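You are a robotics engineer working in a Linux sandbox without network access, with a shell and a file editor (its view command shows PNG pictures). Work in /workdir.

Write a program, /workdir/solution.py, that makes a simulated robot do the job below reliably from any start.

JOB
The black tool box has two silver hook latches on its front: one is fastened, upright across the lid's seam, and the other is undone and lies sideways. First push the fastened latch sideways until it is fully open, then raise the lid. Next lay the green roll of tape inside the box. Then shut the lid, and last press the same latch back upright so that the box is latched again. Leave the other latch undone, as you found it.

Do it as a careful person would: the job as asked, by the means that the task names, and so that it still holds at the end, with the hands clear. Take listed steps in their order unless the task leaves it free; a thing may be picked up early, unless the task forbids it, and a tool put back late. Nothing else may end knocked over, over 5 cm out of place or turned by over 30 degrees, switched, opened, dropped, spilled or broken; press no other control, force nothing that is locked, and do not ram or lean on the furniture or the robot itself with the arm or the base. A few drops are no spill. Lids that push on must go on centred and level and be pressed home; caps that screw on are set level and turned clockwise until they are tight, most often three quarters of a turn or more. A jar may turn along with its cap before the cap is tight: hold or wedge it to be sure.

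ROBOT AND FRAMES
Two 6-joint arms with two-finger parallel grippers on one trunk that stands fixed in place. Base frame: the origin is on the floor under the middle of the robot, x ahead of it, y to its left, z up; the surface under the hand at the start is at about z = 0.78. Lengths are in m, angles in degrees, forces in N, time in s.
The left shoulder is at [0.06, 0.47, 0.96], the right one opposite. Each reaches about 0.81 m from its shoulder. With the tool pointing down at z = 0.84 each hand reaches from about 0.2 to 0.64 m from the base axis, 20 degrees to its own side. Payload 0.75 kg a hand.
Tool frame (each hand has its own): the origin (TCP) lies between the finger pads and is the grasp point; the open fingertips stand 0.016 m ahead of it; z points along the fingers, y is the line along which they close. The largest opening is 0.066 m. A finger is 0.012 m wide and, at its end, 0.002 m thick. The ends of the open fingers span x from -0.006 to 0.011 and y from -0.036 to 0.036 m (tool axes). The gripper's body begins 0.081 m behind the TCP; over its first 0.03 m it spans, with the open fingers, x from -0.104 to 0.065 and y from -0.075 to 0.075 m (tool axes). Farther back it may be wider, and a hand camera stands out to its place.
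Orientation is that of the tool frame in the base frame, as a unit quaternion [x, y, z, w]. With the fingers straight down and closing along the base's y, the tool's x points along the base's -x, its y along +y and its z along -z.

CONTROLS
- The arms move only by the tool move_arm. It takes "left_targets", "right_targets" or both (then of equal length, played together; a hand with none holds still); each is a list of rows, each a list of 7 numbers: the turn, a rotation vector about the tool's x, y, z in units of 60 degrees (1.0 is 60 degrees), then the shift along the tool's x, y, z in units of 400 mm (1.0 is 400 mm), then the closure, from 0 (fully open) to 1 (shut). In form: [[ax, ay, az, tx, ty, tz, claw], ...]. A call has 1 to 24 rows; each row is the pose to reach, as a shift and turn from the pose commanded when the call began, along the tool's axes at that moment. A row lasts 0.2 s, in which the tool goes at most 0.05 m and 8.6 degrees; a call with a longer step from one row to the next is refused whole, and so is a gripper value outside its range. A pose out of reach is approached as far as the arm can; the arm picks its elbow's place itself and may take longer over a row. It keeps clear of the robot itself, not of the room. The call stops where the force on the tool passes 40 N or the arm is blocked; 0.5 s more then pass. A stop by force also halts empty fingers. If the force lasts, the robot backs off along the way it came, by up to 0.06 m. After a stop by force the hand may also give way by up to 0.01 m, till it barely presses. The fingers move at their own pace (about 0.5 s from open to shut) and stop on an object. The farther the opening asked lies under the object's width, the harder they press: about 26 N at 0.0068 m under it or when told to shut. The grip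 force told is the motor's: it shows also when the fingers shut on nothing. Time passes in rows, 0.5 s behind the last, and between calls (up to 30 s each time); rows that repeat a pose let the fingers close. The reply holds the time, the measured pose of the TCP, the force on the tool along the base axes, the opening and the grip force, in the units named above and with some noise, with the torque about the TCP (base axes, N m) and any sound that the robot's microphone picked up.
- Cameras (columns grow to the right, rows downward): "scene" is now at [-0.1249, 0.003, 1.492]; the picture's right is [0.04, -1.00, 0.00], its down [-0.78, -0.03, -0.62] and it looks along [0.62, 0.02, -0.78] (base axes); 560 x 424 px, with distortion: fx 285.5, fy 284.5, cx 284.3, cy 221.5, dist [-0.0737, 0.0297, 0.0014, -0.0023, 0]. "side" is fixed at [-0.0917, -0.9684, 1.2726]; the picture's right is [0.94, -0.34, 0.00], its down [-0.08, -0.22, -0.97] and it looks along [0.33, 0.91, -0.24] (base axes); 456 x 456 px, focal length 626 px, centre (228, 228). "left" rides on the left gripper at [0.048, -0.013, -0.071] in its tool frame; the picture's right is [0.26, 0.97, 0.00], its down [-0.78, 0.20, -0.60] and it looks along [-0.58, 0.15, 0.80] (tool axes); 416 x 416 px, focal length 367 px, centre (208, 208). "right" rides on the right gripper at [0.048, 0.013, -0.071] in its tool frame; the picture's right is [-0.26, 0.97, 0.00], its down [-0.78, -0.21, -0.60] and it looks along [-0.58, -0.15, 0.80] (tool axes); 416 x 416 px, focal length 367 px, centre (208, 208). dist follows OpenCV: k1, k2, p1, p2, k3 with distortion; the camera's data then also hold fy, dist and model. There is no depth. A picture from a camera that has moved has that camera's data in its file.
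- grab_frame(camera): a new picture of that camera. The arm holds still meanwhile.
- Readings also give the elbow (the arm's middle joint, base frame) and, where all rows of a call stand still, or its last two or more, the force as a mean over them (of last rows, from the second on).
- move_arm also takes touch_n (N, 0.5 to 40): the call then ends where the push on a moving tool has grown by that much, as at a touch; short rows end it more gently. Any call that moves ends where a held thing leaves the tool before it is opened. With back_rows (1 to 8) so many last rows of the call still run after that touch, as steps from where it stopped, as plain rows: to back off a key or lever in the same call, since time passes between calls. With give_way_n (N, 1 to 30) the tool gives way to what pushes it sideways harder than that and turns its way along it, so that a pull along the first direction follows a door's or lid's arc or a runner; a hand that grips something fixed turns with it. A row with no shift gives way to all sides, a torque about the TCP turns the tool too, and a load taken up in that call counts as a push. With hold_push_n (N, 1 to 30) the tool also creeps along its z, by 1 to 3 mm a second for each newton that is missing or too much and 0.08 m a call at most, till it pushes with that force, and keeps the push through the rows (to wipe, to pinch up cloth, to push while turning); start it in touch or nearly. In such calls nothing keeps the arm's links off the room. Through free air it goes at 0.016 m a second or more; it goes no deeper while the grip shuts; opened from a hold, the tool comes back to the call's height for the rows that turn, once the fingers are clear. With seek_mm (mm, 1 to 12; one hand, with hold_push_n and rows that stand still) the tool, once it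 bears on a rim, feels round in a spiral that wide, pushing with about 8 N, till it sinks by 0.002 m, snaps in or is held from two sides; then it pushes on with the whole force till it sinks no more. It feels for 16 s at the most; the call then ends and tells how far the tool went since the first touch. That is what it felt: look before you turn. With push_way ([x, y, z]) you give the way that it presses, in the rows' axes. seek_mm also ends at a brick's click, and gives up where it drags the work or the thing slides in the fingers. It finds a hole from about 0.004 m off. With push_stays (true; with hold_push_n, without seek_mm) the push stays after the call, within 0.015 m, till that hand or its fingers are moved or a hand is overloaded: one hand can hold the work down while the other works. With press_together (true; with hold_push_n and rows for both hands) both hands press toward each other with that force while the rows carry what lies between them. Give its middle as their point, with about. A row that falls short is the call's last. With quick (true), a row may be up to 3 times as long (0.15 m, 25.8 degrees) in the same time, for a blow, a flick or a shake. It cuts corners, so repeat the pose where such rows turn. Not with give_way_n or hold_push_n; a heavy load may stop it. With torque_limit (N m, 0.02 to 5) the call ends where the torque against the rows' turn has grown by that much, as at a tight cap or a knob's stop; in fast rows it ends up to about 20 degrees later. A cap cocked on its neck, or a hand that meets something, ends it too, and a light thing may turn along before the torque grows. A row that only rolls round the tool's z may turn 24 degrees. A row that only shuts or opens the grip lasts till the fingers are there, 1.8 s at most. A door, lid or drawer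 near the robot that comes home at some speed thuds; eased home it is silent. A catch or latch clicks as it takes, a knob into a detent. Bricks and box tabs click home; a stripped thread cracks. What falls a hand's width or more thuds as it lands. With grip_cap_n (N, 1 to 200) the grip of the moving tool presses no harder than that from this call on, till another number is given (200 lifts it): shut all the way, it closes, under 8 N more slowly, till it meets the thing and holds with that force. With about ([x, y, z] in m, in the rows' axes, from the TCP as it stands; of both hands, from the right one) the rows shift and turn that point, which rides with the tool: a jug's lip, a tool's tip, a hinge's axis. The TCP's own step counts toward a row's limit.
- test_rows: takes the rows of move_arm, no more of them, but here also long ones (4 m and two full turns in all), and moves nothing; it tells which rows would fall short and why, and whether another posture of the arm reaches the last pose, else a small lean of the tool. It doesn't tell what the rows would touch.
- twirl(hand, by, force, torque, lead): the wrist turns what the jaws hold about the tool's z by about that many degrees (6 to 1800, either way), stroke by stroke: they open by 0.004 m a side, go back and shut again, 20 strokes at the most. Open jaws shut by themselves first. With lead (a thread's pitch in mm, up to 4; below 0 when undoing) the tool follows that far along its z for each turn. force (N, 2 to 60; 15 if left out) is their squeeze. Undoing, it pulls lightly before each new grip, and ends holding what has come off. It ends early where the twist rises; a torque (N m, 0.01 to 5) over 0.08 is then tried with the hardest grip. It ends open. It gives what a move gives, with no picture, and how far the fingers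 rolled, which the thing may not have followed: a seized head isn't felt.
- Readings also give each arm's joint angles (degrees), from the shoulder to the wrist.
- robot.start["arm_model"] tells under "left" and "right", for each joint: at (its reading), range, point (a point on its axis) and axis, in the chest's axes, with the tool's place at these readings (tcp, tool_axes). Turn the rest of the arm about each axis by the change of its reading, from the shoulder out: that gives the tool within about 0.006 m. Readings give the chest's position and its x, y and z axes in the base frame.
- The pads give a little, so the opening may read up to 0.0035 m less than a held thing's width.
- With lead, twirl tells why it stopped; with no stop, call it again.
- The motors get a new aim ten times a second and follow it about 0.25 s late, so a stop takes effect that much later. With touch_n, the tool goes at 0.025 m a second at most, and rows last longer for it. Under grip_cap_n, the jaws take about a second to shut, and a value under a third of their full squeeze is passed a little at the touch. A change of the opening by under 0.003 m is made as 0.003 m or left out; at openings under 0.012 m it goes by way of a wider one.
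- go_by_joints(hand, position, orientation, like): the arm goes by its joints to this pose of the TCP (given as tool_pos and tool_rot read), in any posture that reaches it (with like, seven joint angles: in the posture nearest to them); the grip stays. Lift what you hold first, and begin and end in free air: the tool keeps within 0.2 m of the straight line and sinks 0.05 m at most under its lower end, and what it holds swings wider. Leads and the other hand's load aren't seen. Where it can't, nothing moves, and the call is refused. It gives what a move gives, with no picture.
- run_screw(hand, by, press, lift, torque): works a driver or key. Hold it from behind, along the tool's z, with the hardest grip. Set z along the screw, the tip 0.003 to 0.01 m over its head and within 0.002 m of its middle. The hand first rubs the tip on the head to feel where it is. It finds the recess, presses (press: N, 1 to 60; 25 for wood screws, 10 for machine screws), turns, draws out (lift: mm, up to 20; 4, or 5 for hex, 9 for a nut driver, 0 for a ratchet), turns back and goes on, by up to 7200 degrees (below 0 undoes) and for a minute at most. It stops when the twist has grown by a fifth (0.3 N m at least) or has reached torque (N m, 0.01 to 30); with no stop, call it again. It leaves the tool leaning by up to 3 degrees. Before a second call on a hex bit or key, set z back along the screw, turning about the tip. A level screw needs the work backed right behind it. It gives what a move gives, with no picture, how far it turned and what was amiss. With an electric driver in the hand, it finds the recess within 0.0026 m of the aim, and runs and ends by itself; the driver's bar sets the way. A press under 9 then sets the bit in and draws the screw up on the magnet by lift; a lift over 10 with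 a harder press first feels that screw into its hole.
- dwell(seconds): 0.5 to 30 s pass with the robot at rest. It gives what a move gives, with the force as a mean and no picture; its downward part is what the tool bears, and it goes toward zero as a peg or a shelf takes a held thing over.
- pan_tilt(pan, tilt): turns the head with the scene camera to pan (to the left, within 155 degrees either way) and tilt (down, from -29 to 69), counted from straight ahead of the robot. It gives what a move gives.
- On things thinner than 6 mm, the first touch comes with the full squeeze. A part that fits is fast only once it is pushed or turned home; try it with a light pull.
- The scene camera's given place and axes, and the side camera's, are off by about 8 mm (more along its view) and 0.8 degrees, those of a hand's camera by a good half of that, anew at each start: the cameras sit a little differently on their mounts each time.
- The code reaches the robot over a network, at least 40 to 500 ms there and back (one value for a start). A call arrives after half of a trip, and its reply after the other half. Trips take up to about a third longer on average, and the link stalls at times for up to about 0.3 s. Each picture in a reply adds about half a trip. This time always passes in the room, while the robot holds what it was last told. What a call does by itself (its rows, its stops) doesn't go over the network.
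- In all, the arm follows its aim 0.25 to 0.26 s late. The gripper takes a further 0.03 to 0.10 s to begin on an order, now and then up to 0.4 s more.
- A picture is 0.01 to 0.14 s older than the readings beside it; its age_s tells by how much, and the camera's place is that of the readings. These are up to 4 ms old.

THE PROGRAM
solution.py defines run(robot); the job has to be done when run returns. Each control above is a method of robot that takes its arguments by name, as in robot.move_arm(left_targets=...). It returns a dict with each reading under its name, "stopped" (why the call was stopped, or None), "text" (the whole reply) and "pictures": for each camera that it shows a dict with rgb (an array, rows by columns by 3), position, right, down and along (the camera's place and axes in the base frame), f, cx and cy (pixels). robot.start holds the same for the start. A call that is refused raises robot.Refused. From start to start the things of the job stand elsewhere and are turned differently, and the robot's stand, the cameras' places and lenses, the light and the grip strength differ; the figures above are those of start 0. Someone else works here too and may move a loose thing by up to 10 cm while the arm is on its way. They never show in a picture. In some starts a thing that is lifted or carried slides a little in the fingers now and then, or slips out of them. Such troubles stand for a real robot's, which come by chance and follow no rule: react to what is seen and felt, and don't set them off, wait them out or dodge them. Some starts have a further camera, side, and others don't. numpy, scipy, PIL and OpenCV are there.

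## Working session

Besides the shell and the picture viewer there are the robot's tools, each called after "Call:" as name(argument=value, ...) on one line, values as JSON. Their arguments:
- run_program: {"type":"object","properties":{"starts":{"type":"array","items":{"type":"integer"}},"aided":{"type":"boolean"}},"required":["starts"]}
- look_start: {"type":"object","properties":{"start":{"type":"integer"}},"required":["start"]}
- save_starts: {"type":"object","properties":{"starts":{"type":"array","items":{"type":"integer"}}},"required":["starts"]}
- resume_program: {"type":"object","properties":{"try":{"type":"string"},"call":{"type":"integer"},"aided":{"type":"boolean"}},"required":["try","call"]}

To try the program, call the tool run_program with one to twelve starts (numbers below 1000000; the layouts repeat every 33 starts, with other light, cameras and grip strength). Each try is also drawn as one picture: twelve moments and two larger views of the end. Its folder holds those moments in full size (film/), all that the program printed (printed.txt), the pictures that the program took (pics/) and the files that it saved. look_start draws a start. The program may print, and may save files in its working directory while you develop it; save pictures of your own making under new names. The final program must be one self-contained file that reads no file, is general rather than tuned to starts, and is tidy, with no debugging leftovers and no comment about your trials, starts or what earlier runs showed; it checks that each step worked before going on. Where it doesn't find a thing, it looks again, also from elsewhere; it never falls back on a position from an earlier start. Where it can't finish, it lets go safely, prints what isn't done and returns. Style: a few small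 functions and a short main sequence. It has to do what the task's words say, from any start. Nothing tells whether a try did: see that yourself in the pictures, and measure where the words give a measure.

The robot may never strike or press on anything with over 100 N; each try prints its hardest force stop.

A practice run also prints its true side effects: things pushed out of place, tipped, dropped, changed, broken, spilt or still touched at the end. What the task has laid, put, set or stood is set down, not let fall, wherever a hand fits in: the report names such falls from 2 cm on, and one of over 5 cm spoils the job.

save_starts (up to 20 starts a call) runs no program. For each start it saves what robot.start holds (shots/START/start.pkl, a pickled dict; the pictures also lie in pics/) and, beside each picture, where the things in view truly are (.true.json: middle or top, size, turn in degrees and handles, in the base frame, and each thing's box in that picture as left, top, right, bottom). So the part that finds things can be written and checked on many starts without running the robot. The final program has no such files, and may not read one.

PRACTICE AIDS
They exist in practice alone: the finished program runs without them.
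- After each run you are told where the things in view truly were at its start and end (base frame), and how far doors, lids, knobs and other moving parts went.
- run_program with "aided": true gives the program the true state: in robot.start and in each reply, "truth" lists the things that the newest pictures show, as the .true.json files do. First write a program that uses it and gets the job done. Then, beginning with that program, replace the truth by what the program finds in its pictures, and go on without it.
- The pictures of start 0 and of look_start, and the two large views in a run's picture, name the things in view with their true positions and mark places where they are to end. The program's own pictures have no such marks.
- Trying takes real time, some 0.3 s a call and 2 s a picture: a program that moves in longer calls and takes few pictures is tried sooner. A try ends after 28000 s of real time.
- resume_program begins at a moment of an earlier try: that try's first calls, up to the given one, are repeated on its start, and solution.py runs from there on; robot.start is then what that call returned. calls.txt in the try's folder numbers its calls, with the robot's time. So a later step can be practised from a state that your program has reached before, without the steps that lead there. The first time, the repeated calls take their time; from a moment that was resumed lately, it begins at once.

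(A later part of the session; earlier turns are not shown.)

```bash
cd /workdir && cat src/a_base.py src/b_robot.py src/c_task.py > solution.py && wc solution.py && awk 'length>120' solution.py | wc -l && python3 -m pyflakes solution.py; tail -40 runs/031_start13/notes.txt
```

```text
  929  5189 44091 solution.py
0
  look 156 survey scene match 0.87  shift  [-0.] [385.5 239.   -7.2] [366. 180.] 2.0s T h 90.0 l -0.0 b [0.388, 0.232] -97.0 t [0.365, 0.171, 0.793] 0
move 157 box_held right err [-5.7  0.4 -7.9] F [-13.5 -25.7 -14.3] w 66.1 lead [ 0.2  2.2 -3.5 -0.1  2.1 -0.4] T h 90.0 l -0.0 b [0.388, 0.232] -97.0 t [0.365, 0.171, 0.793] 0
  look 158 box_held right match 0.76  shift [ 0.1  3.  -3.8] [0.1] [385.  238.5  -7.3] [366. 180.] 2.2s T h 90.0 l -0.0 b [0.388, 0.232] -97.0 t [0.365, 0.171, 0.793] 0
move 160 box_held right err [ 1.5  2.2 -1.5] F [-15.5 -24.3  -7.4] w 0.0 lead [-0.2  1.2 -2.  -0.   0.9 -0.3] T h 90.0 l -0.0 b [0.388, 0.232] -97.0 t [0.365, 0.171, 0.793] 0
move 161 box_held right err [1.7 1.7 0.5] F [15.7 26.5  6.5] w 0.0 lead [-0.2 -1.2  0.   0.1  0.4 -0.4] T h 90.0 l -0.0 b [0.388, 0.232] -97.0 t [0.365, 0.171, 0.793] 0
move 162 box_held right err [ 3.1  4.2 28.3] F [15.2 24.6 14.7] w 0.0 lead [-0.2  0.9  0.5 -0.   1.6 -0.6] T h 90.0 l -0.0 b [0.388, 0.232] -97.0 t [0.365, 0.171, 0.793] 0
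move 163 face_latch left err [ 3.6  1.4 -0.7] F [-0.7 -0.1  7.2] w 66.1 lead [0.3 0.1 0.4 0.2 0.2 0.8] T h 90.0 l -0.0 b [0.388, 0.232] -97.0 t [0.365, 0.171, 0.793] 0
  look 164 face_latch left match 0.88  shift [ 1.1 10.1  1.2] [0.] [384.9 236.7  -6.9] [366. 180.] 1.0s T h 90.0 l -0.0 b [0.388, 0.232] -97.0 t [0.365, 0.171, 0.793] 0
     latch 89.6 90.0
move 165 push_latch left err [ 3.3 -0.5  2.3] F [ 2.2 11.3  4. ] w 66.1 lead [ 0.7 -0.   0.   0.4  0.1  0.5] T h 90.0 l -0.0 b [0.388, 0.232] -97.0 t [0.365, 0.171, 0.793] 0
move 166 push_latch left err [-0.8  0.4 -1.2] F [  0.1 -11.6  -8.8] w 66.1 lead [ 0.6 -2.   0.9  0.5 -0.5  0.4] T h 90.0 l -0.0 b [0.388, 0.232] -97.0 t [0.365, 0.171, 0.793] 0
  look 167 push_latch left match 0.82  shift [-2.5  2.3 -1. ] [0.] [386.  235.2  -6.7] [366. 180.] 0.7s T h 90.0 l -0.0 b [0.388, 0.232] -97.0 t [0.365, 0.171, 0.793] 0
     latch 90.0 90.0
move 168 push_latch left err [ 0.2 -1.6  0.9] F [-2.7 11.1  4.5] w 66.1 lead [ 0.3 -0.1  0.2  0.1 -0.3  0.8] T h 90.0 l -0.0 b [0.388, 0.232] -97.0 t [0.365, 0.171, 0.793] 0
move 169 push_latch left err [ 0.1  0.6 -0.2] F [ 0.4 -2.3  4.4] w 66.1 lead [0.7 0.1 0.9 0.2 0.5 0.7] T h 90.0 l -0.0 b [0.388, 0.232] -97.0 t [0.365, 0.171, 0.793] 0
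  look 170 push_latch left match 0.79  shift [-0.2 -0.3  0.3] [0.] [386.1 234.8  -6.7] [366. 180.] 0.7s T h 90.0 l -0.0 b [0.388, 0.232] -97.0 t [0.365, 0.171, 0.793] 0
     latch 89.4 90.0
move 171 push_latch left err [-3.7 -0.7 -6.1] F [ -0.5  -1.1 -14.8] w 66.1 lead [ 0.2 -2.8  0.4 -0.2  0.4  1.1] T h 69.2 l -0.0 b [0.388, 0.232] -97.0 t [0.365, 0.171, 0.793] 0
  look 172 push_latch left match 0.91  shift [0.8 0.3 0.1] [0.] [385.9 234.6  -6.8] [366. 180.] 1.1s T h 69.1 l -0.0 b [0.388, 0.232] -97.0 t [0.365, 0.171, 0.793] 0
     latch 68.4 69.1
move 173 push_latch left err [-3.1 -1.3 -4.3] F [  0.1 -17.  -11.4] w 66.1 lead [-0.2 -2.5  0.9  0.5  0.5  0.5] T h 38.4 l -0.0 b [0.388, 0.232] -97.0 t [0.365, 0.171, 0.793] 0
  look 174 push_latch left match 0.86  shift [-1.1 -0.5  0.5] [0.] [387.7 234.8  -7.4] [366. 180.] 1.1s T h 38.3 l -0.0 b [0.388, 0.232] -97.0 t [0.365, 0.171, 0.793] 0
     latch 38.2 38.3
move 175 push_latch left err [-2.5 -2.  -3.1] F [ -0.1 -16.7 -10.8] w 66.1 lead [-0.1 -2.4  0.9  0.7  0.6  0.4] T h 9.6 l -0.0 b [0.388, 0.232] -97.0 t [0.365, 0.171, 0.793] 0
  look 176 push_latch left match 0.91  shift [0.6 0.1 0.6] [0.] [387.7 234.8  -7.5] [366. 180.] 1.0s T h 9.5 l -0.0 b [0.388, 0.232] -97.0 t [0.365, 0.171, 0.793] 0
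     latch 9.5 9.5
move 177 push_latch left err [-3.7 -4.3 -2.4] F [ -0.8 -21.7  -8.8] w 66.1 lead [-0.3 -2.3  1.1  0.7  0.2  0.3] T h -0.0 l -0.0 b [0.387, 0.234] -98.0 t [0.364, 0.173, 0.793] 0
  look 178 push_latch left match 0.84  shift [ 1.5 -3.2  0. ] [0.] [387.1 237.1  -7.7] [366. 180.] 0.9s T h -0.0 l -0.0 b [0.387, 0.234] -98.0 t [0.364, 0.173, 0.793] 0
     latch 0.5 -0.0
move 179 push_latch left err [-0.6  0.1 -1.3] F [ 0.6 12.5  0.8] w 66.1 lead [ 0.6 -0.2  0.1  0.3  0.4  0.3] T h 0.0 l -0.0 b [0.387, 0.234] -98.0 t [0.364, 0.173, 0.793] 0
move 180 push_latch left err [-0.6  0.5 -1. ] F [  2.  -12.8  -5.8] w 66.1 lead [ 0.5 -2.   0.8  0.7  0.2  0.1] T h 0.0 l -0.0 b [0.387, 0.234] -98.0 t [0.364, 0.173, 0.793] 0
move 181 face_latch left err [ 0.3  0.2 -0.9] F [-0.4 -0.5  7.4] w 66.1 lead [ 0.4 -0.2  0.6 -0.  -0.1  1. ] T h 0.0 l -0.0 b [0.387, 0.234] -98.0 t [0.364, 0.173, 0.793] 0
  look 182 face_latch left match 0.86  shift [ 1.9 -0.2 -0. ] [0.] [387.3 236.8  -7.8] [366. 180.] 0.7s T h 0.0 l -0.0 b [0.387, 0.234] -98.0 t [0.364, 0.173, 0.793] 0
     latch 0.1 0.0
move 183 retreat left err [ 4.6  1.7 -1. ] F [ 1.4 -2.6 -8.2] w 66.1 lead [ 0.5 -1.7 -0.4  0.5  0.7  0.2] T h 0.0 l -0.0 b [0.387, 0.234] -98.0 t [0.364, 0.173, 0.793] 0
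move 184 retreat left err [-1.2  0.1  1.1] F [ 1.2 -1.3 -8.3] w 66.1 lead [ 0.2 -1.7 -0.2  0.5  0.4  0. ] T h 0.0 l -0.0 b [0.387, 0.234] -98.0 t [0.364, 0.173, 0.793] 0
move 185 retreat left err [-0.3 -2.6 -0. ] F [ -7.4   3.  -10.2] w 66.1 lead [-0.5 -0.1 -0.1  0.3  0.4 -0.4] T h 0.0 l -0.0 b [0.387, 0.234] -98.0 t [0.364, 0.173, 0.793] 0
move 186 retreat right err [-2.9 -1.   0.2] F [2.6 4.1 8.6] w 0.0 lead [-0.3  1.5 -0.4 -0.2  1.9 -0.5] T h 0.0 l -0.0 b [0.387, 0.234] -98.0 t [0.364, 0.173, 0.793] 0
move 187 retreat right err [  1.2  -2.7 -15.7] F [-16.7 -27.5 -12.2] w 0.0 lead [-0.1  1.4 -2.3 -0.3  1.6  0.1] T h 0.0 l -0.0 b [0.387, 0.234] -98.0 t [0.364, 0.173, 0.793] 0
move 188 retreat right err [-1.1  0.9  5.3] F [8.4 8.1 5.3] w 0.0 lead [ 0.2  0.2 -1.  -0.7  1.5  0.3] T h 0.0 l -0.0 b [0.387, 0.234] -98.0 t [0.364, 0.173, 0.793] 0
python3.13: No module named pyflakes
```

```bash
cd /workdir && cat src/a_base.py
```

```text
"""Unlatch the tool box, open it, lay the tape inside, shut it and latch it again."""
import itertools
from contextlib import contextmanager, suppress

import cv2
import numpy as np
from numpy.linalg import inv, norm
from scipy.spatial.transform import Rotation


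# ---------------------------------------------------------------- geometry

def turn(axis, degrees):
    return Rotation.from_euler(axis, degrees, degrees=True).as_matrix()


def spin(vector):
    return Rotation.from_rotvec(vector).as_matrix()


def rotvec(matrix):
    return Rotation.from_matrix(matrix).as_rotvec()


def pose(rotation=np.eye(3), position=(0, 0, 0)):
    frame = np.eye(4)
    frame[:3, :3], frame[:3, 3] = rotation, position
    return frame


def apply(frame, points):
    return np.asarray(points) @ frame[:3, :3].T + frame[:3, 3]


def nudge(frame, twist):
    """The frame shifted by twist[:3] and turned about its origin by twist[3:]."""
    return pose(spin(twist[3:]) @ frame[:3, :3], frame[:3, 3] + twist[:3])


def gap(target, frame):
    """The twist that nudges frame onto target."""
    return np.r_[target[:3, 3] - frame[:3, 3], rotvec(target[:3, :3] @ frame[:3, :3].T)]


def tool(point, pitch=0, yaw=0, roll=0, at=(0, 0, 0)):
    """Tool pose with its point `at` on `point`. Pitch 0 points down, 90 ahead."""
    rotation = turn("z", yaw) @ turn("y", -pitch) @ np.diag([-1., 1, -1]) @ turn("z", roll)
    return pose(rotation, np.asarray(point) - rotation @ at)


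def raised(frame, height):
    return nudge(frame, np.r_[0, 0, height, 0, 0, 0])


def drawn_back(frame, distance):
    return frame @ pose(position=[0, 0, -distance])


def cuboids(*millimetres):
    return np.array(millimetres, float).reshape(-1, 3, 2) / 1000


# Shapes in the box's frame: origin on the floor under its middle, x to its back, y to the left.
TABLE, BOX_FLOOR, LID_OPEN, LATCH_OPEN = 0.78, 0.784, 105, 90
HINGE = np.array([0.106, 0, 0.904])
PIVOTS = np.array([[-0.108, -0.112, 0.881], [-0.108, 0.112, 0.881]])
BODY = cuboids((-104, 104, -200, 200, 780, 903))
LID = cuboids((-104, 104, -200, 200, 904, 955.5), (-104, 104, -200, 200, 956.5, 959.5), (-120, -104, -35, 35, 909, 916),
              (-9, 9, -75, 75, 976, 983), (-7, 7, -74, -62, 960, 976), (-7, 7, 62, 74, 960, 976))
LID_FRONT, LID_RIM, LID_TOP = LID[0, 0, 0], LID[0, 2, 0], LID[1, 2, 1]
HOOK = cuboids((-2, 2, -12, 6, -6, 6), (-2, 2, -12, -4, 6, 40), (-2, 2, -12, 8, 40, 46),
               (-16, -2, -12, -8, 27, 46))
TAPE_RADIUS, TAPE_CORE, TAPE_HEIGHT = 0.031, 0.0203, 0.019
# The robot's own deck (base frame), and the corners of a finger and of its root (tool frame).
DECK = cuboids((-400, 165, -700, 700, 700, 830))
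FINGER = np.array([[-15.2, 3.1, -25.6], [-0.9, -0.7, 16], [9, -0.7, 16], [9, 1.6, 16], [15.3, 14.8, -15.2]]) / 1000
KNUCKLE = np.array([[15, 0, -27], [15, 33, -25], [15, 47, -37], [-16, 0, -26], [-26, 0, -63], [-26, 47, -63],
                    [15, 15, -15]]) / 1000
# The bulk of a hand (tool frame): the fingers' rail, the block on its front, and the open fingers.
HAND = cuboids((-26, 16, -78, 78, -95, -55), (-97, -55, -23, 23, -140, -98), (-15, 15, -55, 55, -55, -20),
               (-3, 9, -38, 38, -20, 14))


def lid_frame(degrees):
    rotation = turn("y", degrees)
    return pose(rotation, HINGE - rotation @ HINGE)


def hook_frame(hook, degrees):
    return pose(turn("x", degrees), PIVOTS[hook])


def fingers(points, width):
    """Points of a finger, placed on both fingers at this opening."""
    one = points + [0, 0.52 * width, 0]
    return one, one * [1, -1, 1]


def pieces_along(corners, count):
    """Short pieces (start, end) spread along each side of a polyline."""
    share = (np.arange(count)[:, None, None] + [[1], [1.1]]) / (count + 1)
    return np.concatenate([a + share * (b - a) for a, b in corners])


def circle_pieces(radius, height, count):
    angles = np.linspace(0, 2 * np.pi, count, endpoint=False)[:, None] + [0, 0.01]
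    return np.stack([radius * np.cos(angles), radius * np.sin(angles), height + 0 * angles], -1)


# ---------------------------------------------------------------- pictures

class View:
    """One picture with its camera, and the edges in it."""
    BINS = 12

    def __init__(self, picture):
        self.rgb = picture["rgb"]
        self.height, self.width = self.rgb.shape[:2]
        axes = np.array([picture["right"], picture["down"], picture["along"]]).T
        self.frame = pose(spin(rotvec(axes)), picture["position"])
        self.focal = np.array([picture["f"], picture.get("fy", picture["f"])])
        self.centre = np.array([picture["cx"], picture["cy"]]) - 0.5
        self.dist = np.array(picture.get("dist", [0] * 5), float)
        self.log = np.log(cv2.GaussianBlur(self.rgb.astype(np.float32), (0, 0), 0.8) + 10)
        self.hidden = np.zeros((self.height, self.width), np.uint8)

    def pixels(self, points):
        """Project points given in the camera's frame."""
        x, y = np.moveaxis(points[..., :2] / np.maximum(points[..., 2:], 1e-3), -1, 0)
        k1, k2, p1, p2, _ = self.dist
        r = np.minimum(x * x + y * y, 4)
        k = 1 + k1 * r + k2 * r * r
        return np.stack([x * k + 2 * p1 * x * y + p2 * (r + 2 * x * x),
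                         y * k + 2 * p2 * x * y + p1 * (r + 2 * y * y)], -1) * self.focal + self.centre

    def cells(self, pixels):
        u, v = np.moveaxis(np.rint(pixels).astype(int), -1, 0)
        return v.clip(0, self.height - 1), u.clip(0, self.width - 1)

    def shows(self, pixels):
        v, u = self.cells(pixels)
        inside = (u > 3) & (v > 3) & (u < self.width - 4) & (v < self.height - 4)
        return inside & (self.hidden[v, u] == 0)

    def hide(self, points):
        """Leave out the part of the picture that these points (camera frame) span."""
        hull = cv2.convexHull(np.rint(self.pixels(points)).astype(np.int32))
        cv2.fillPoly(self.hidden, [hull], 1)
        cv2.polylines(self.hidden, [hull], True, 1, 11)

    def line_distances(self):
        """For each direction, every pixel's distance to a straight edge that runs that way."""
        canvas = np.full((self.BINS, self.height, self.width), 255, np.uint8)
        for plane in (self.log.mean(2), self.log[..., 0]):
            grey = np.clip((plane - np.log(14)) * 86, 0, 255).astype(np.uint8)
            lines = cv2.createLineSegmentDetector().detect(grey)[0]
            for x0, y0, x1, y1 in [] if lines is None else lines.reshape(-1, 4).tolist():
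                if np.hypot(x1 - x0, y1 - y0) > 7:
                    low = int(np.floor(np.arctan2(y1 - y0, x1 - x0) / np.pi * self.BINS))
                    for k in (low, low + 1):
                        cv2.line(canvas[k % self.BINS], (round(x0), round(y0)), (round(x1), round(y1)), 0)
        return np.array([cv2.distanceTransform(c, cv2.DIST_L2, 3) for c in canvas])

    def edge_offsets(self, pieces, reach):
        """For each piece: its normal, how far off the nearest clear edge lies, and its clarity."""
        along = pieces[:, 1] - pieces[:, 0]
        along /= norm(along, axis=1)[:, None] + 1e-9
        normal = np.c_[-along[:, 1], along[:, 0]]
        steps = np.arange(-reach - 1, reach + 1.1, 0.5)
        grid = (pieces[:, 0, None, None] + normal[:, None, None] * steps[:, None, None]
                + along[:, None, None] * np.arange(-3, 4)[:, None]).astype(np.float32)
        profile = cv2.remap(self.log, grid.reshape(len(grid), -1, 2), None, cv2.INTER_LINEAR,
                            borderMode=cv2.BORDER_REPLICATE).reshape(len(grid), -1, 7, 3).mean(2)
        slope = norm(profile[:, 2:] - profile[:, :-2], axis=2) / np.sqrt(3)
        low, mid, high, steps = slope[:, :-2], slope[:, 1:-1], slope[:, 2:], steps[2:-2]
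        peak = (mid >= low) & (mid > high)
        best = np.arange(len(grid)), np.argmax(peak * np.sqrt(mid) * np.exp(-(steps / reach) ** 2 / 2), 1)
        shift = peak * (high - low) / np.maximum(2 * mid - low - high, 1e-6) / 4
        return normal, steps[best[1]] + shift[best], (peak * np.clip(mid / 0.02 - 0.6, 0, 1))[best]

    def support(self, pieces):
        """The share of these pieces that lie on an edge of the picture."""
        pieces = pieces[self.shows(pieces[:, 0])]
        if len(pieces) < 12:
            return 0.0
        _, offset, clarity = self.edge_offsets(pieces, 2)
        return float(np.mean(clarity * (np.abs(offset) < 1.5)))

    def greenness(self, pixels):
        red, green, blue = np.moveaxis(self.log[self.cells(pixels)], -1, 0)
        return np.clip((green - np.maximum(red, blue)) / 0.1 - 0.2, 0, 1)

    def green_ring(self, camera, level, step=0.002):
        """Where on this level a green ring of the tape's size lies, if there is one."""
        grid = np.stack(np.meshgrid(np.arange(0.15, 0.7, step), np.arange(-0.48, 0.48, step), level), -1)[:, :, 0]
        seen = apply(inv(camera), grid)
        pixels = self.pixels(seen)
        shown, greenness = self.shows(pixels) & (seen[..., 2] > 0.03), self.greenness(pixels)
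        radius = np.hypot(*np.mgrid[-25:26, -25:26]) * step

        def share(inner, outer, unseen):
            kernel = ((radius >= inner) & (radius < outer)).astype(float)
            return cv2.filter2D(np.where(shown, greenness, unseen), -1, kernel / kernel.sum())
        score = share(0.021, 0.029, 0.3) - share(0, 0.013, 0.2) - share(0.035, 0.048, 0.1)
        return grid.reshape(-1, 3)[score.argmax(), :2] if score.max() > 0.35 else None


def edges_of(cuboid):
    for axis, i, j in itertools.product(range(3), (0, 1), (0, 1)):
        start = cuboid[range(3), np.roll([0, i, j], axis)]
        yield start, np.where(np.arange(3) == axis, cuboid[:, 1], start)


def clearance(points, shape):
    """How far the points keep off the shape's cuboids; below zero where they reach into one."""
    return np.maximum(shape[..., 0] - points[:, None], points[:, None] - shape[..., 1]).max(2).min()


def in_shadow(points, eye, cuboid):
    """Which points does the cuboid hide from the eye?"""
    rays = eye - points
    rays[np.abs(rays) < 1e-9] = 1e-9
    share = ((cuboid + [2e-4, -2e-4]).T[:, None] - points) / rays
    return share.min(0).max(1).clip(0) < share.max(0).min(1).clip(None, 1)


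def visible_pieces(view, frame, shape, obstacles, margin):
    """Short pieces of a shape's edges that the camera sees. Frames lead into the camera's."""
    found = [np.zeros((0, 2, 3))]
    for start, end in (edge for cuboid in shape for edge in edges_of(cuboid)):
        points = np.linspace(start, end, 200)
        seen = apply(frame, points)
        pixels = view.pixels(seen)
        keep = (seen[:, 2] > 0.03) & (pixels > -margin).all(1)
        keep &= (pixels < np.add([view.width, view.height], margin)).all(1)
        run = np.r_[0, np.cumsum(norm(np.diff(pixels[keep], axis=0), axis=1))]
        length = norm(end - start)
        if run[-1] >= 5:
            count = max(1, round(run[-1] / np.clip(view.focal[0] / 30 * (length / 0.1) ** 0.3, 4, 14)))
            points = points[keep][np.searchsorted(run, (np.arange(count) + 0.5) / count * run[-1])]
            found.append(np.stack([points, points + (end - start) / length / 1000], 1))
    pieces = np.concatenate(found)
    for other, solids in obstacles:
        for cuboid in solids:
            points = apply(inv(other) @ frame, pieces[:, 0])
            pieces = pieces[~in_shadow(points, inv(other)[:3, 3], cuboid)]
    return pieces


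# A model is a function (state, margin) -> projection, and a projection a function
# state -> pixels of the edge pieces that were visible when it was made.

def linearise(project, state, free):
    pixels = project(state)
    slopes = np.zeros((len(pixels), 2, len(state)))
    for k in free:
        slopes[..., k] = (project(state + 1e-5 * (np.arange(len(state)) == k)) - pixels)[:, 0] / 1e-5
    return pixels, slopes


def search(view, model, mean, cov, free, rng, count=2500):
    """The likely state whose edges lie best on the picture's lines, by narrowing random guesses."""
    distances = view.line_distances()
    root = np.zeros((len(mean), len(free)))
    root[free] = np.linalg.cholesky(cov[np.ix_(free, free)])
    guesses, best = 1.15 * rng.standard_normal((2 * count, len(free))), np.zeros(len(free))
    for margin in (60, 60, 60, 15, 15, 15, 15, 15, 15):
        state = mean + root @ best
        pieces, slopes = linearise(model(state, margin), state, free)
        if len(pieces) < 10:
            break
        du, dv = (pieces[:, 1] - pieces[:, 0]).T
        bins = np.rint(np.arctan2(dv, du) / np.pi * view.BINS).astype(int) % view.BINS
        moves = (guesses - best) @ (slopes @ root).reshape(-1, len(free)).T
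        pixels = (pieces[:, 0] + moves.reshape(len(guesses), -1, 2)).astype(np.float32)
        scale = np.clip(np.median(norm(pixels.std(0), axis=1)) / 3, 2, 14)
        hits = 1 / (1 + (distances[(bins, *view.cells(pixels))] / scale) ** 2)
        score = np.where(view.shows(pixels), hits, 0.4).mean(1) - 0.002 * (guesses ** 2).sum(1)
        elite = guesses[np.argsort(-score)[:60]]
        best = elite[:5].mean(0)
        jitter = rng.multivariate_normal(0 * best, np.atleast_2d(np.cov(elite.T)), count)
        guesses = np.r_[elite, rng.choice(elite, count) + jitter * rng.uniform(0.1, 0.8, (count, 1))]
    return mean + root @ best


def refine(view, model, state, mean, cov, free, noise):
    """Pull the model onto the nearest edges. Gives the state and its covariance."""
    for reach in (6, 4, 3, 2.5, 2, 2):
        pieces, slopes = linearise(model(state, 0), state, free)
        keep = view.shows(pieces[:, 0])
        if keep.sum() < 25:
            return mean, cov
        normal, offset, clarity = view.edge_offsets(pieces[keep], reach)
        rows, step = np.einsum("mi,mik->mk", normal, slopes[keep]), 0 * state
        for _ in range(4):
            weight = clarity / (1 + ((offset - rows @ step) / reach * 2) ** 2) / noise ** 2
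            sharper = inv(inv(cov) + rows.T @ (rows * weight[:, None]))
            step = sharper @ (rows.T @ (weight * offset) + inv(cov) @ (mean - state))
        state = state + step
    return state, (sharper + sharper.T) / 2


def fit(view, model, priors, free, enough, proof=None, noise=3.0):
    """The best (match, state, cov) of a few searches from each prior; one that is good enough ends them."""
    rng, results = np.random.default_rng(0), []
    for mean, cov in (priors * 3)[:max(3, len(priors))]:
        state, cov = refine(view, model, search(view, model, mean, cov, free, rng), mean, cov, free, noise)
        match = view.support(model(state, 0)(state))
        results.append((min(match, proof(state)) if proof else match, state, cov))
        if results[-1][0] >= enough:
            break
    return max(results, key=lambda result: result[0])
```

```bash
cd /workdir && cat src/b_robot.py
```

```text
# ---------------------------------------------------------------- arms

class Failed(Exception):
    """A step that could not be done."""


class OutOfReach(Failed):
    """A move that the arm could follow only in part."""


def require(condition, complaint):
    if not condition:
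        raise Failed(complaint)


class Hand:
    """One arm. Its moves are given as true poses: they allow for the joints' errors and friction."""
    JOINTS = [0, 1, 3, 4, 5, 6]
    # Friction: a joint turns only once its command leads it by this much, besides its sag.
    PLAY = np.radians([0.18, 0.9, 0.42, 0.2, 0.3, 0.2])

    def __init__(self, robot, side):
        self.robot, self.side = robot, side
        model = robot.start["arm_model"][side]
        chest = pose(np.transpose(robot.start["chest axes"]), robot.start["chest position"])
        self.axes = np.array(model["axis"])[self.JOINTS] @ chest[:3, :3].T
        self.points = apply(chest, model["point"])[self.JOINTS]
        self.rest = chest @ pose(spin(rotvec(np.transpose(model["tool_axes"]))), model["tcp"])
        self.rest_joints = np.radians(model["at"])[self.JOINTS]
        self.limits = np.radians(model["range"])[self.JOINTS].T
        s = 1 if side == "left" else -1
        self.nominal_mount = pose(spin(rotvec([[0.2561 * s, -0.7757, -0.5768], [0.9666, 0.2053 * s, 0.153 * s],
                                               [0, -0.5968, 0.8024]])), [0.048, -0.0128 * s, -0.0703])
        self.mount, self.errors, self.closure, self.load = self.nominal_mount, np.zeros(6), 0.0, []
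        self.read(robot.start)
        self.aim, self.sag = self.reading, np.zeros(6)
        self.reported_mount = inv(self.reading) @ View(robot.start["pictures"][side]).frame

    def read(self, reply):
        self.reading = pose(Rotation.from_quat(reply[self.side + "_tool_rot"]).as_matrix(),
                            reply[self.side + "_tool_pos"])
        self.joints = self.solve(self.reading, np.radians(reply[self.side + "_joint angles"])[self.JOINTS])
        self.width = reply[self.side + "_grip_width"]
        self.heard_thud = "thud" in reply.get("text", "")

    def chain(self, joints):
        """The tool's pose at these joint angles, and the twist that each joint gives it."""
        frame, lines = np.eye(4), []
        for axis, point, rotation in zip(self.axes, self.points,
                                         spin(self.axes * (joints - self.rest_joints)[:, None])):
            lines.append((frame[:3, :3] @ axis, apply(frame, point)))
            frame = frame @ pose(rotation, point - rotation @ point)
        frame = frame @ self.rest
        axes, points = np.swapaxes(lines, 0, 1)
        return frame, np.c_[np.cross(axes, frame[:3, 3] - points), axes].T

    def solve(self, target, joints, errors=0):
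        """Joint readings near the given ones that bring the tool as close to target as it gets."""
        weights, (low, high) = np.array([1, 1, 1, 0.2, 0.2, 0.2]), self.limits
        for _ in range(60):
            frame, twists = self.chain(joints + errors)
            rows, short = twists * weights[:, None], gap(target, frame) * weights
            rows[:, np.where(short @ rows > 0, joints >= high, joints <= low)] = 0
            step = np.linalg.solve(rows.T @ rows + (1e-5 + 0.1 * norm(short)) * np.eye(6), short @ rows)
            joints = np.clip(joints + step / max(1, norm(step) / 0.3), low, high)
            if norm(step) < 1e-5:
                break
        return joints

    def reaches(self, target, within):
        nearest = self.chain(self.solve(target, self.joints, self.errors) + self.errors)[0]
        return norm(gap(target, nearest)[:3]) < within

    @property
    def frame(self):
        return self.chain(self.joints + self.errors)[0]

    @property
    def holds_tape(self):
        return self.closure > 0.1 and self.width > 1.7 * TAPE_RADIUS

    def set_opening(self, width):
        closure = float(np.clip(1 - width / 0.066, 0, 1))
        if closure != self.closure:
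            self.closure, self.load = closure, []
            self.play([self.aim] * 3)

    def play(self, aims):
        """Command these poses, one a row."""
        for first in range(0, len(aims), 24):
            steps = [inv(self.aim) @ aim for aim in aims[first:first + 24]]
            rows = [[*np.degrees(rotvec(s[:3, :3])) / 60, *s[:3, 3] / 0.4, self.closure] for s in steps]
            reply = self.robot.move_arm(**{self.side + "_targets": np.array(rows).tolist()})
            self.read(reply)
            if reply["stopped"] or "out of reach" in reply["text"]:
                self.aim, self.sag = self.reading, np.zeros(6)
                require(not reply["stopped"], reply["stopped"])
                raise OutOfReach(f"the {self.side} hand cannot reach that far")
            self.aim = self.aim @ steps[-1]

    def lead(self):
        return self.solve(self.aim, self.joints) - self.joints

    def follow(self, *targets, pace=0.03, free=True):
        """Go through the targets in straight lines, by at most `pace` a row. In free air, learn the sag."""
        joints, turned_at, way, lead, aims = self.joints, self.joints, np.zeros(6), self.lead(), [self.aim]
        for target in subdivide([self.frame, *targets], pace)[1:]:
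            wanted = self.solve(target, joints, self.errors)
            moves = np.abs(wanted - joints) > np.radians(0.06)
            turned_at = np.where(moves & (way * (wanted - joints) <= 0), joints, turned_at)
            way, joints = np.where(moves, np.sign(wanted - joints), way), np.where(moves, wanted, joints)
            lead = np.where(way, self.sag + way * self.PLAY, lead)
            aims.append(self.chain(np.clip(wanted + lead, *self.limits))[0])
        self.play(subdivide(aims, 0.045)[1:] + aims[-1:])
        if free:
            lead, turned = self.lead(), way * (self.joints - turned_at) > np.radians(0.15)
            self.sag = np.where(turned, lead - way * self.PLAY, self.sag.clip(lead - self.PLAY, lead + self.PLAY))

    def settle(self, target, within=0.0015, pace=0.02):
        """Go to target and work off what the arm falls short."""
        for _ in range(4):
            with suppress(OutOfReach):
                self.follow(target, pace=pace)
            short = norm(gap(target, self.frame)[:3])
            if short < within:
                return
        require(short < within + 0.008, f"the {self.side} hand does not get there")

    def retreat(self, *legs):
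        """Go along each leg (target, pace) as far as the arm can."""
        for target, pace in legs:
            with suppress(Failed):
                self.follow(target, pace=pace)


def subdivide(frames, pace):
    """The same path in steps of at most `pace` metres, and of a turn in keeping with that."""
    path = frames[:1]
    for start, end in zip(frames, frames[1:]):
        twist = gap(end, start)
        count = int(max(norm(twist[:3]) / pace, norm(twist[3:]) / min(5 * pace, 0.14))) + 1
        path += [nudge(start, twist * k / count) for k in range(1, count + 1)]
    return path


# ---------------------------------------------------------------- what is known

class World:
    """A Gaussian estimate of the box, its moving parts, the tape and the errors of cameras and joints."""
    BOX, LID, HOOKS, TAPE = [0, 1, 2], 3, [4, 5], [6, 7]
    ERRORS = {"scene": [*range(8, 14)], "left": [*range(14, 20)], "right": [*range(20, 26)]}

    def __init__(self, robot):
        self.robot = robot
        self.hands = {side: Hand(robot, side) for side in ("left", "right")}
        self.left, self.right = self.hands.values()
        self.state = np.r_[0.37, 0.14, 0, 0, 0, LATCH_OPEN, np.zeros(20)]
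        self.cov = np.diag(np.r_[0.05, 0.07, 10, [0.1] * 5, 0.004, 0.004, 0.008, [0.012] * 3, [0.023] * 12] ** 2)
        self.latch = 0

    @property
    def latch_angle(self):
        return self.state[self.HOOKS[self.latch]].clip(0, LATCH_OPEN)

    def box(self, state=None):
        x, y, yaw = (self.state if state is None else state)[self.BOX]
        return pose(turn("z", yaw), [x, y, 0])

    def supposing(self, part, value, spread):
        """The estimate with one part forgotten, and taken to be at about this value."""
        state, cov = self.state.copy(), self.cov.copy()
        cov[part], cov[:, part] = 0, 0
        state[part], cov[part, part] = value, spread ** 2
        return state, cov

    def expect(self, part, value, spread):
        self.state, self.cov = self.supposing(part, value, spread)

    def loosen(self, part, spread):
        self.cov[part, part] += np.square(spread)

    def snap(self, camera):
        """A new picture, which knows where its camera truly is in a given state."""
        view, errors = View(self.robot.grab_frame(camera=camera)["pictures"][camera]), self.ERRORS[camera]
        view.errors = errors
        if camera == "scene":
            view.camera = lambda state: view.frame @ nudge(np.eye(4), state[errors])
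            return view
        hand = self.hands[camera]
        joints = hand.solve(view.frame @ inv(hand.reported_mount), hand.joints)
        view.camera = lambda state: hand.chain(joints + state[errors])[0] @ hand.mount
        for outline in (*fingers(FINGER, hand.width), *fingers(KNUCKLE, hand.width), *hand.load):
            view.hide(apply(inv(hand.mount), outline))
        self.loosen(errors, 0.006)
        return view

    def box_model(self, view, only=None):
        def parts(state):
            eye = inv(view.camera(state))
            box = eye @ self.box(state)
            return {"deck": (eye, DECK), "body": (box, BODY), self.LID: (box @ lid_frame(state[self.LID]), LID),
                    **{part: (box @ hook_frame(k, state[part]), HOOK) for k, part in enumerate(self.HOOKS)}}

        def projection(state, margin):
            solids = parts(state)
            pieces = {part: visible_pieces(view, *solids[part], solids.values(), margin)
                      for part in only or ["body", self.LID, *self.HOOKS]}
            return lambda state: view.pixels(np.concatenate(
                [apply(frame, pieces[part]) for part, (frame, _) in parts(state).items() if part in pieces]))
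        return projection

    def tape_model(self, view):
        def projection(state, _):
            foot = circle_pieces(TAPE_RADIUS, 0, 60)
            toward = view.camera(state)[:2, 3] - state[self.TAPE] - foot[:, 0, :2]
            pieces = np.concatenate([circle_pieces(TAPE_RADIUS, TAPE_HEIGHT, 60),
                                     circle_pieces(TAPE_CORE, TAPE_HEIGHT, 40),
                                     foot[(toward * foot[:, 0, :2]).sum(1) > 0.0005]])
            return lambda state: view.pixels(apply(inv(view.camera(state)), pieces + [*state[self.TAPE], TABLE]))
        return projection

    def learn(self, view, model, parts, priors, proof=None, least=0.62, enough=0.77):
        """Fit a model to a picture. Tells whether it matched; a poor match is not taken up."""
        match, state, cov = fit(view, model, priors, parts + view.errors, enough, proof)
        if match >= least:
            self.state, self.cov = state, cov
            for side, hand in self.hands.items():
                hand.errors = state[self.ERRORS[side]]
        return match >= least

    def see_box(self, hand):
        """Look at the box from a hand."""
        view = self.snap(hand)
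        return self.learn(view, self.box_model(view), [*self.BOX, self.LID], [(self.state, self.cov)])

    def see_whole_box(self):
        """Look at the box from the head. An open lid shows as a plain panel behind it, where else the bench shows."""
        def panel_agrees(state):
            panel = np.stack(np.meshgrid(np.linspace(-0.085, 0.07, 12), np.linspace(-0.17, 0.17, 24), 0.93), -1)
            seen = apply(inv(view.camera(state)) @ self.box(state) @ lid_frame(LID_OPEN), panel.reshape(-1, 3))
            red, green, blue = view.log[view.cells(view.pixels(seen))].T
            return float((green.std() + 3 * (red - blue).std() < 0.6) == (state[self.LID] > LID_OPEN / 2))
        view = self.snap("scene")
        lids = sorted((0, LID_OPEN), key=lambda lid: abs(lid - self.state[self.LID]))
        priors = [self.supposing(self.LID, lid, 2.5) for lid in lids]
        return self.learn(view, self.box_model(view), [*self.BOX, self.LID], priors, panel_agrees, 0.72, 0.87)

    def see_latch(self, expected):
        """Look at the box from the left hand, and measure the latch's angle. The hook itself has to match."""
        def hook_agrees(state):
            return view.support(self.box_model(view, [part])(state, 0)(state)) - 0.001 * abs(state[part] - expected)
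        view, part = self.snap("left"), self.HOOKS[self.latch]
        angles = np.r_[expected, np.linspace(0, LATCH_OPEN, 6)].clip(0, LATCH_OPEN)
        priors = [self.supposing(part, angle, 7) for angle in angles]
        return self.learn(view, self.box_model(view), [*self.BOX, part], priors, hook_agrees)

    def see_tape(self, camera):
        """Look for the tape by its colour. From a hand, its outline also tells how far off it is."""
        def green_share(state):
            ring = circle_pieces(0.025, TABLE + TAPE_HEIGHT, 30)[:, 0] + [*state[self.TAPE], 0]
            return view.greenness(view.pixels(apply(inv(view.camera(state)), ring))).mean() + 0.2
        view = self.snap(camera)
        spot = view.green_ring(view.camera(self.state), TABLE + TAPE_HEIGHT)
        priors = [] if spot is None else [self.supposing(self.TAPE, spot, 0.012)]
        if camera != "scene":
            return self.learn(view, self.tape_model(view), self.TAPE, [(self.state, self.cov), *priors], green_share)
        if priors:
            self.state, self.cov = priors[0]
        return bool(priors)


def calibrate(hand, picture):
    """Find how the hand's camera sits on its mount from the outlines of the fingers."""
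    view = View(picture)
    pieces = np.concatenate([pieces_along([(o[0], o[1]), (o[3], o[4])], 18) for o in fingers(FINGER, hand.width)]
                            + [pieces_along([(o[1], o[2])], 8) for o in fingers(FINGER, hand.width)])

    def mount(state):
        return hand.nominal_mount @ nudge(np.eye(4), state)

    def project(state):
        return view.pixels(apply(inv(mount(state)), pieces))
    prior = np.r_[0, 0.0006, -0.004, 0, 0, 0], np.diag(np.r_[0.0025, 0.0025, 0.0055, [0.008] * 3] ** 2)
    match, state, _ = fit(view, lambda *_: project, [prior], [*range(6)], 0.9, noise=1.5)
    return match, mount(state)
```

```bash
cd /workdir && cat src/c_task.py
```

```text
# ---------------------------------------------------------------- getting about

PARK = {"left": tool([0.25, 0.36, 1.12]), "right": tool([0.25, -0.33, 1.08])}
CLEAR, HOLD_DEPTH, TAB_RADIUS = 1.06, 0.03, 0.038
# The two corners of a fingertip (tool frame); the heel is the lower one when the hand leans.
TOE, HEEL = np.array([-0.0009, 0, 0.016]), np.array([0.009, 0, 0.016])


def above(frame):
    """The same pose, at a height that is clear of the box."""
    return raised(frame, max(0, CLEAR - frame[2, 3]))


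@contextmanager
def at_work(hand, back=0.0):
    """However the work ends: back off along the fingers, rise clear of the box and park, open."""
    sag = hand.sag
    try:
        yield hand
    finally:
        hand.sag, free = sag, drawn_back(hand.frame, back)
        hand.retreat((free, 0.02), (above(free), 0.02), (PARK[hand.side], 0.04))
        hand.set_opening(0.066)


def look_for(thing, hand, viewpoints, see):
    """Look from one viewpoint after another until the thing is seen."""
    for target in viewpoints:
        hand.follow(above(target), target)
        if see():
            return
    raise Failed(f"{thing} is not to be seen")


def prepare(world):
    """Park the hands, and set each one's camera by its fingers."""
    for side, hand in world.hands.items():
        found = [calibrate(hand, world.robot.start["pictures"][side])]
        hand.follow(PARK[side], pace=0.04)
        if found[0][0] < 0.9:
            found.append(calibrate(hand, world.robot.grab_frame(camera=side)["pictures"][side]))
        hand.mount = max(found, key=lambda result: result[0])[1]


def survey(world):
    """See from the head where the box stands and whether it is open."""
    world.loosen(world.BOX, [0.04, 0.04, 6])
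    for pan, tilt in ((5, 52), (20, 46), (-10, 58)):
        world.robot.pan_tilt(pan=pan, tilt=tilt)
        if world.see_whole_box():
            return
    raise Failed("the box is not to be seen")


# ---------------------------------------------------------------- the latch

def face_latch(world):
    """Bring the left hand before the latch and measure its angle."""
    viewpoints = [world.box() @ tool(PIVOTS[world.latch] + offset, pitch, -10)
                  for offset, pitch in (([-0.13, 0.02, 0.1], 20), ([-0.09, -0.01, 0.07], 28))]
    look_for("the latch", world.left, viewpoints, lambda: world.see_latch(world.latch_angle))
    return world.latch_angle


def find_fastened_latch(world):
    with at_work(world.left):
        for hook in (0, 1):
            world.latch = hook
            if face_latch(world) < LATCH_OPEN / 2:
                return
    raise Failed("no latch is fastened")


@contextmanager
def box_held(world):
    """Press on the lid with the right hand: the box is so light that it would slide before the latch turns."""
    def on_lid(offset, pitch):
        return world.box() @ tool(np.add([0.025, -0.165, LID_TOP], offset), pitch, 75, at=HEEL)
    with at_work(world.right) as right:
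        viewpoints = on_lid([-0.03, -0.09, 0.1], 15), on_lid([-0.08, -0.14, 0.12], 15)
        look_for("the box", right, viewpoints, lambda: world.see_box("right"))
        right.set_opening(0)
        right.follow(on_lid([0, 0, 0.03], 30))
        right.follow(on_lid([0, 0, -0.002], 30), pace=0.01)
        right.follow(on_lid([-0.003, -0.007, -HOLD_DEPTH], 30), pace=0.005)
        require(apply(right.frame, HEEL)[2] > LID_TOP - HOLD_DEPTH / 2, "the right hand does not bear on the lid")
        world.expect(world.LID, 0, 0.05)
        yield


def latch_pose(world, degrees, way, push, off=0.0):
    """A fingertip of the open left hand on the latch's tab, on the side from which it turns this way.

    The finger is aimed `push` beyond the tab's face and `off` away from the box.
    """
    if way > 0:
        # At first the finger keeps in front of the pin that the hook catches.
        shift = [-np.interp(degrees, [15, 45], [0.0095, 0.005]) - off, 0, 0.0065]
        face, pitch, yaw = -0.008, 45, -10
    else:
        shift = [-0.004 - off, 0, -0.013 * np.sin(np.radians(degrees))]
        face, pitch, yaw = -0.012, 55, 5
    point = PIVOTS[world.latch] + turn("x", degrees) @ [0, face - way * push, TAB_RADIUS] + shift
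    return world.box() @ tool(point, pitch, yaw, at=TOE + [0, 0.0335 * way, 0])


def push_latch(world, goal):
    """Push the latch round to the goal in short strokes, each harder by what the last one fell short."""
    def measure(expected):
        world.loosen(world.BOX, [0.002, 0.003, 0.6])
        require(world.see_latch(expected), "the latch is not to be seen")
        return world.latch_angle
    left, angle, way, push = world.left, world.latch_angle, 1 if goal else -1, 0.004
    for off, within in ((0.03, 0.004), (0, 0.0015)):
        left.settle(latch_pose(world, angle, way, -0.015 if goal else -0.007, off), within)
        angle = measure(angle)
    for _ in range(8):
        if abs(goal - angle) < 1:
            break
        stroke = np.linspace(angle, angle + way * min(abs(goal - angle) + 8, 26), 6)
        left.follow(*[latch_pose(world, degrees, way, push) for degrees in stroke[1:]], pace=0.005, free=False)
        angle = measure(stroke[-1])
        push = np.clip(push + way * np.radians(stroke[-1] - angle) * TAB_RADIUS, 0.002, 0.025)
    left.follow(latch_pose(world, angle, way, -0.009), pace=0.005, free=False)
    left.follow(latch_pose(world, angle, way, -0.009, 0.025), pace=0.01)


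def swing_latch(world, goal):
    """Bring the latch to the goal, and see with the finger off it that it stays there."""
    with box_held(world), at_work(world.left, back=0.04):
        if abs(face_latch(world) - goal) > 1:
            push_latch(world, goal)
            require(abs(world.latch_angle - goal) < 2, "the latch has not come round")
            require(abs(face_latch(world) - goal) < 5, "the latch has not stayed")


# ---------------------------------------------------------------- the lid

CAGE = 0.03


def lip_pose(world, degrees, way):
    """The left hand with the lid's lip loose between its fingers, so that the lid can fall neither way.

    To keep clear of the deck and within reach, the hand turns less than the lid. The finger that bears
    the lid stays close to its wall: the lower one, except while the lid is drawn forward to its balance.
    """
    swerve, rise = np.interp(degrees, [0, 80], [15, 34]), np.interp(degrees, [0, 13, 72, LID_OPEN], [-9, 3, 3, 45])
    rotation = turn("y", -rise) @ tool([0, 0, 0], 90, -swerve, 90)[:3, :3]
    height, off = np.interp(degrees, [0, 13], [-0.0045, -0.006]), np.interp(degrees, [0, 13], [0.006, 0.005])
    finger = -1
    if way < 0:
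        off -= np.interp(degrees, [52, 66, 79, 92], [0, 0.005, 0.005, 0])
        if rise > 3:
            finger, height = 1, np.interp(rise, [3, 45], [0.024, 0.027])
    tip = [LID_FRONT - off, 0, LID_RIM + height] - rotation @ (HEEL + [0, finger * CAGE / 2, 0])
    return world.box() @ lid_frame(degrees) @ pose(rotation, tip)


def swing_lid(world, goal):
    """Ease the lid up or down to the goal, with a look after each stretch. A thud means that it has fallen."""
    start, way = world.state[world.LID], 1 if goal else -1
    if abs(start - goal) < 6:
        return
    with at_work(world.left, back=0.05) as left:
        left.follow(above(drawn_back(lip_pose(world, start, way), 0.055)), pace=0.04)
        seen = []
        for distance in (0.055, 0.028):
            left.settle(drawn_back(lip_pose(world, start, way), distance), within=0.003)
            seen.append(world.see_box("left"))
        require(any(seen), "the lid is not where it was")
        left.set_opening(CAGE)
        left.settle(lip_pose(world, start, way), pace=0.008)
        for stretch in np.linspace(start, goal, 25)[1:].reshape(8, -1):
            left.follow(*[lip_pose(world, degrees, way) for degrees in stretch],
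                        pace=0.01 if abs(stretch[-1] - goal) > 1 else 0.003)
            if left.heard_thud:
                break
            world.loosen(world.BOX, [0.001, 0.001, 0.3])
            world.expect(world.LID, stretch[-1], 2.5)
            world.see_box("left")
    survey(world)
    require(abs(world.state[world.LID] - goal) < 6, "the lid has not followed")


# ---------------------------------------------------------------- the tape

LEAN, GRIP_HEIGHT = 36, 0.004
# How the hand may lean and swerve to grip the tape. The flat ways get by the box's corner and under its open lid.
STANCES = (LEAN, 0), (50, 0), (50, 20)


def tape_pose(world, spot, level, behind=0.0, lean=LEAN, swerve=0):
    """The right hand, pointing along the box, round a tape that lies at this spot, or some way behind it."""
    yaw = world.state[world.BOX[2]] + 90 + swerve
    return tool(np.r_[spot, level + GRIP_HEIGHT] + turn("z", yaw) @ [0.003 - behind, 0, 0], lean, yaw, at=HEEL)


def tape_by_box(world):
    """Where the tape lies in the box's frame."""
    return apply(inv(world.box()), [*world.state[world.TAPE], 0])[:2]


def tape_in_box(world):
    return (np.abs(tape_by_box(world)) < BODY[0, :2, 1]).all()


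def berth(world):
    """Where the tape is to lie: as near the right arm as leaves room for the hand."""
    return apply(world.box(), [-0.01, -0.056, 0])[:2]


def find_tape(world):
    """Look for the tape from the head, then from the right hand, beside the box and into it."""
    if not world.see_tape("scene"):
        spots = *apply(world.box(), [[0.1, -0.26, 0], [-0.05, -0.33, 0]])[:, :2], berth(world)
        viewpoints = [tape_pose(world, spot, TABLE + 0.22, 0.14, 5) for spot in spots]
        look_for("the tape", world.right, viewpoints, lambda: world.see_tape("right"))


def choose_stance(world):
    """The stance that leaves the hand room by the open box. A later one has to leave clearly more."""
    def room(stance):
        grip = tape_pose(world, world.state[world.TAPE], TABLE, 0, *stance)
        outline = np.concatenate([np.linspace(*edge, 20) for cuboid in HAND for edge in edges_of(cuboid)])
        gaps = [clearance(apply(inv(world.box() @ frame) @ grip, outline), shape)
                for frame, shape in ((np.eye(4), BODY), (lid_frame(LID_OPEN), LID))]
        return min(*gaps, 0.022) - 0.004 * STANCES.index(stance) if world.right.reaches(grip, 0.008) else -1
    stance = max(STANCES, key=room)
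    require(room(stance) > -0.02, "the hand cannot get at the tape")
    return stance


def pick_tape(world):
    """Close in on the tape, looking again at each stage in case it has been moved, and grip it.

    Gives a pose on the table from which it can be lifted clear of the box and its lid.
    """
    def target(height, behind, *stance, off_wall=-1.0):
        behind = max(behind, tape_by_box(world)[1] - BODY[0, 1, 0] + off_wall)
        return tape_pose(world, world.state[world.TAPE], TABLE + height, behind, *stance)
    right, overhead = world.right, target(0.15, 0.1, 5, off_wall=0.13)
    right.follow(above(overhead), overhead, pace=0.04)
    require(world.see_tape("right"), "the tape is not where it was")
    for height, behind in ((0.05, 0.07), (0.008, 0.042)):
        right.settle(target(height, behind, off_wall=0.045), within=0.002)
        before = world.state[world.TAPE]
        require(world.see_tape("right") and norm(world.state[world.TAPE] - before) < 0.02, "the tape has been moved")
    stance = choose_stance(world)
    right.settle(target(0, 0.028, *stance), within=0.001)
    right.follow(target(0, 0, *stance), pace=0.004)
    right.set_opening(0.045)
    outline = np.concatenate([circle_pieces(0.036, TABLE + height, 16)[:, 0] for height in (-0.002, 0.023)])
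    right.load = [apply(inv(right.frame), outline + [*world.state[world.TAPE], 0])]
    return target(0, 0, *stance, off_wall=0.07)


def lay_in_box(world, start):
    """Carry the tape by way of the start over the box's right wall, and set it down on the floor."""
    def target(height, behind=0.0, lean=LEAN):
        return tape_pose(world, berth(world), BOX_FLOOR + height, behind, lean)
    right = world.right
    with suppress(OutOfReach):
        right.follow(raised(start, 0.008), pace=0.008)
    require(right.holds_tape, "the fingers have missed the tape")
    right.follow(raised(start, 0.17), pace=0.02)
    world.loosen(world.BOX, [0.003, 0.003, 0.6])
    look_for("the box", right, (target(0.2, 0.27, 10), target(0.24, 0.22, 5)), lambda: world.see_box("right"))
    require(right.reaches(target(0), 0.02), "the box is out of reach")
    right.follow(target(0.15, 0.12), target(0.11, 0.04), pace=0.02)
    right.settle(target(0.09, 0.03), within=0.002)
    right.follow(target(0.04), target(0.02), pace=0.008)
    right.follow(target(-0.003), pace=0.004)
    require(right.holds_tape, "the tape has slipped")
    right.set_opening(0.066)
    right.follow(target(0.04), target(0.09, 0.03), target(0.16, 0.09), pace=0.01)


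def stow_tape(world):
    """Lay the tape in the open box and see that it lies there. Failing that, put it back."""
    swing_lid(world, LID_OPEN)
    with at_work(world.right) as right:
        find_tape(world)
        if tape_in_box(world):
            return
        place = pick_tape(world)
        try:
            lay_in_box(world, place)
        finally:
            if right.holds_tape:
                right.retreat((above(right.frame), 0.02), (above(place), 0.02), (place, 0.008))
                right.set_opening(0.066)
        world.expect(world.TAPE, berth(world), 0.01)
        right.follow(tape_pose(world, berth(world), TABLE + 0.2, 0.15, 5))
        require(world.see_tape("right"), "the tape is not to be seen")
    survey(world)
    require(tape_in_box(world), "the tape is not in the box")


# ---------------------------------------------------------------- the job

def attempt(world, step, *arguments, tries=4):
    """Do a step; after a failure, look the place over and try it again."""
    for tried in range(1, tries + 1):
        try:
            survey(world)
            return step(world, *arguments)
        except Failed as complaint:
            print(f"{step.__name__}, try {tried}: {complaint}")
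    raise Failed("giving up")


def run(robot):
    world = World(robot)
    steps = [("find the fastened latch", find_fastened_latch),
             ("open the latch", swing_latch, LATCH_OPEN),
             ("raise the lid", swing_lid, LID_OPEN),
             ("lay the tape in the box", stow_tape),
             ("shut the lid", swing_lid, 0),
             ("fasten the latch", swing_latch, 0)]
    try:
        prepare(world)
        while steps:
            attempt(world, *steps[0][1:])
            steps.pop(0)
        print("Done: the tape is in the box, and the box is shut and latched.")
    except (Failed, robot.Refused) as complaint:
        print(f"Stopped ({complaint}). Not done:", ", ".join(step[0] for step in steps))
```

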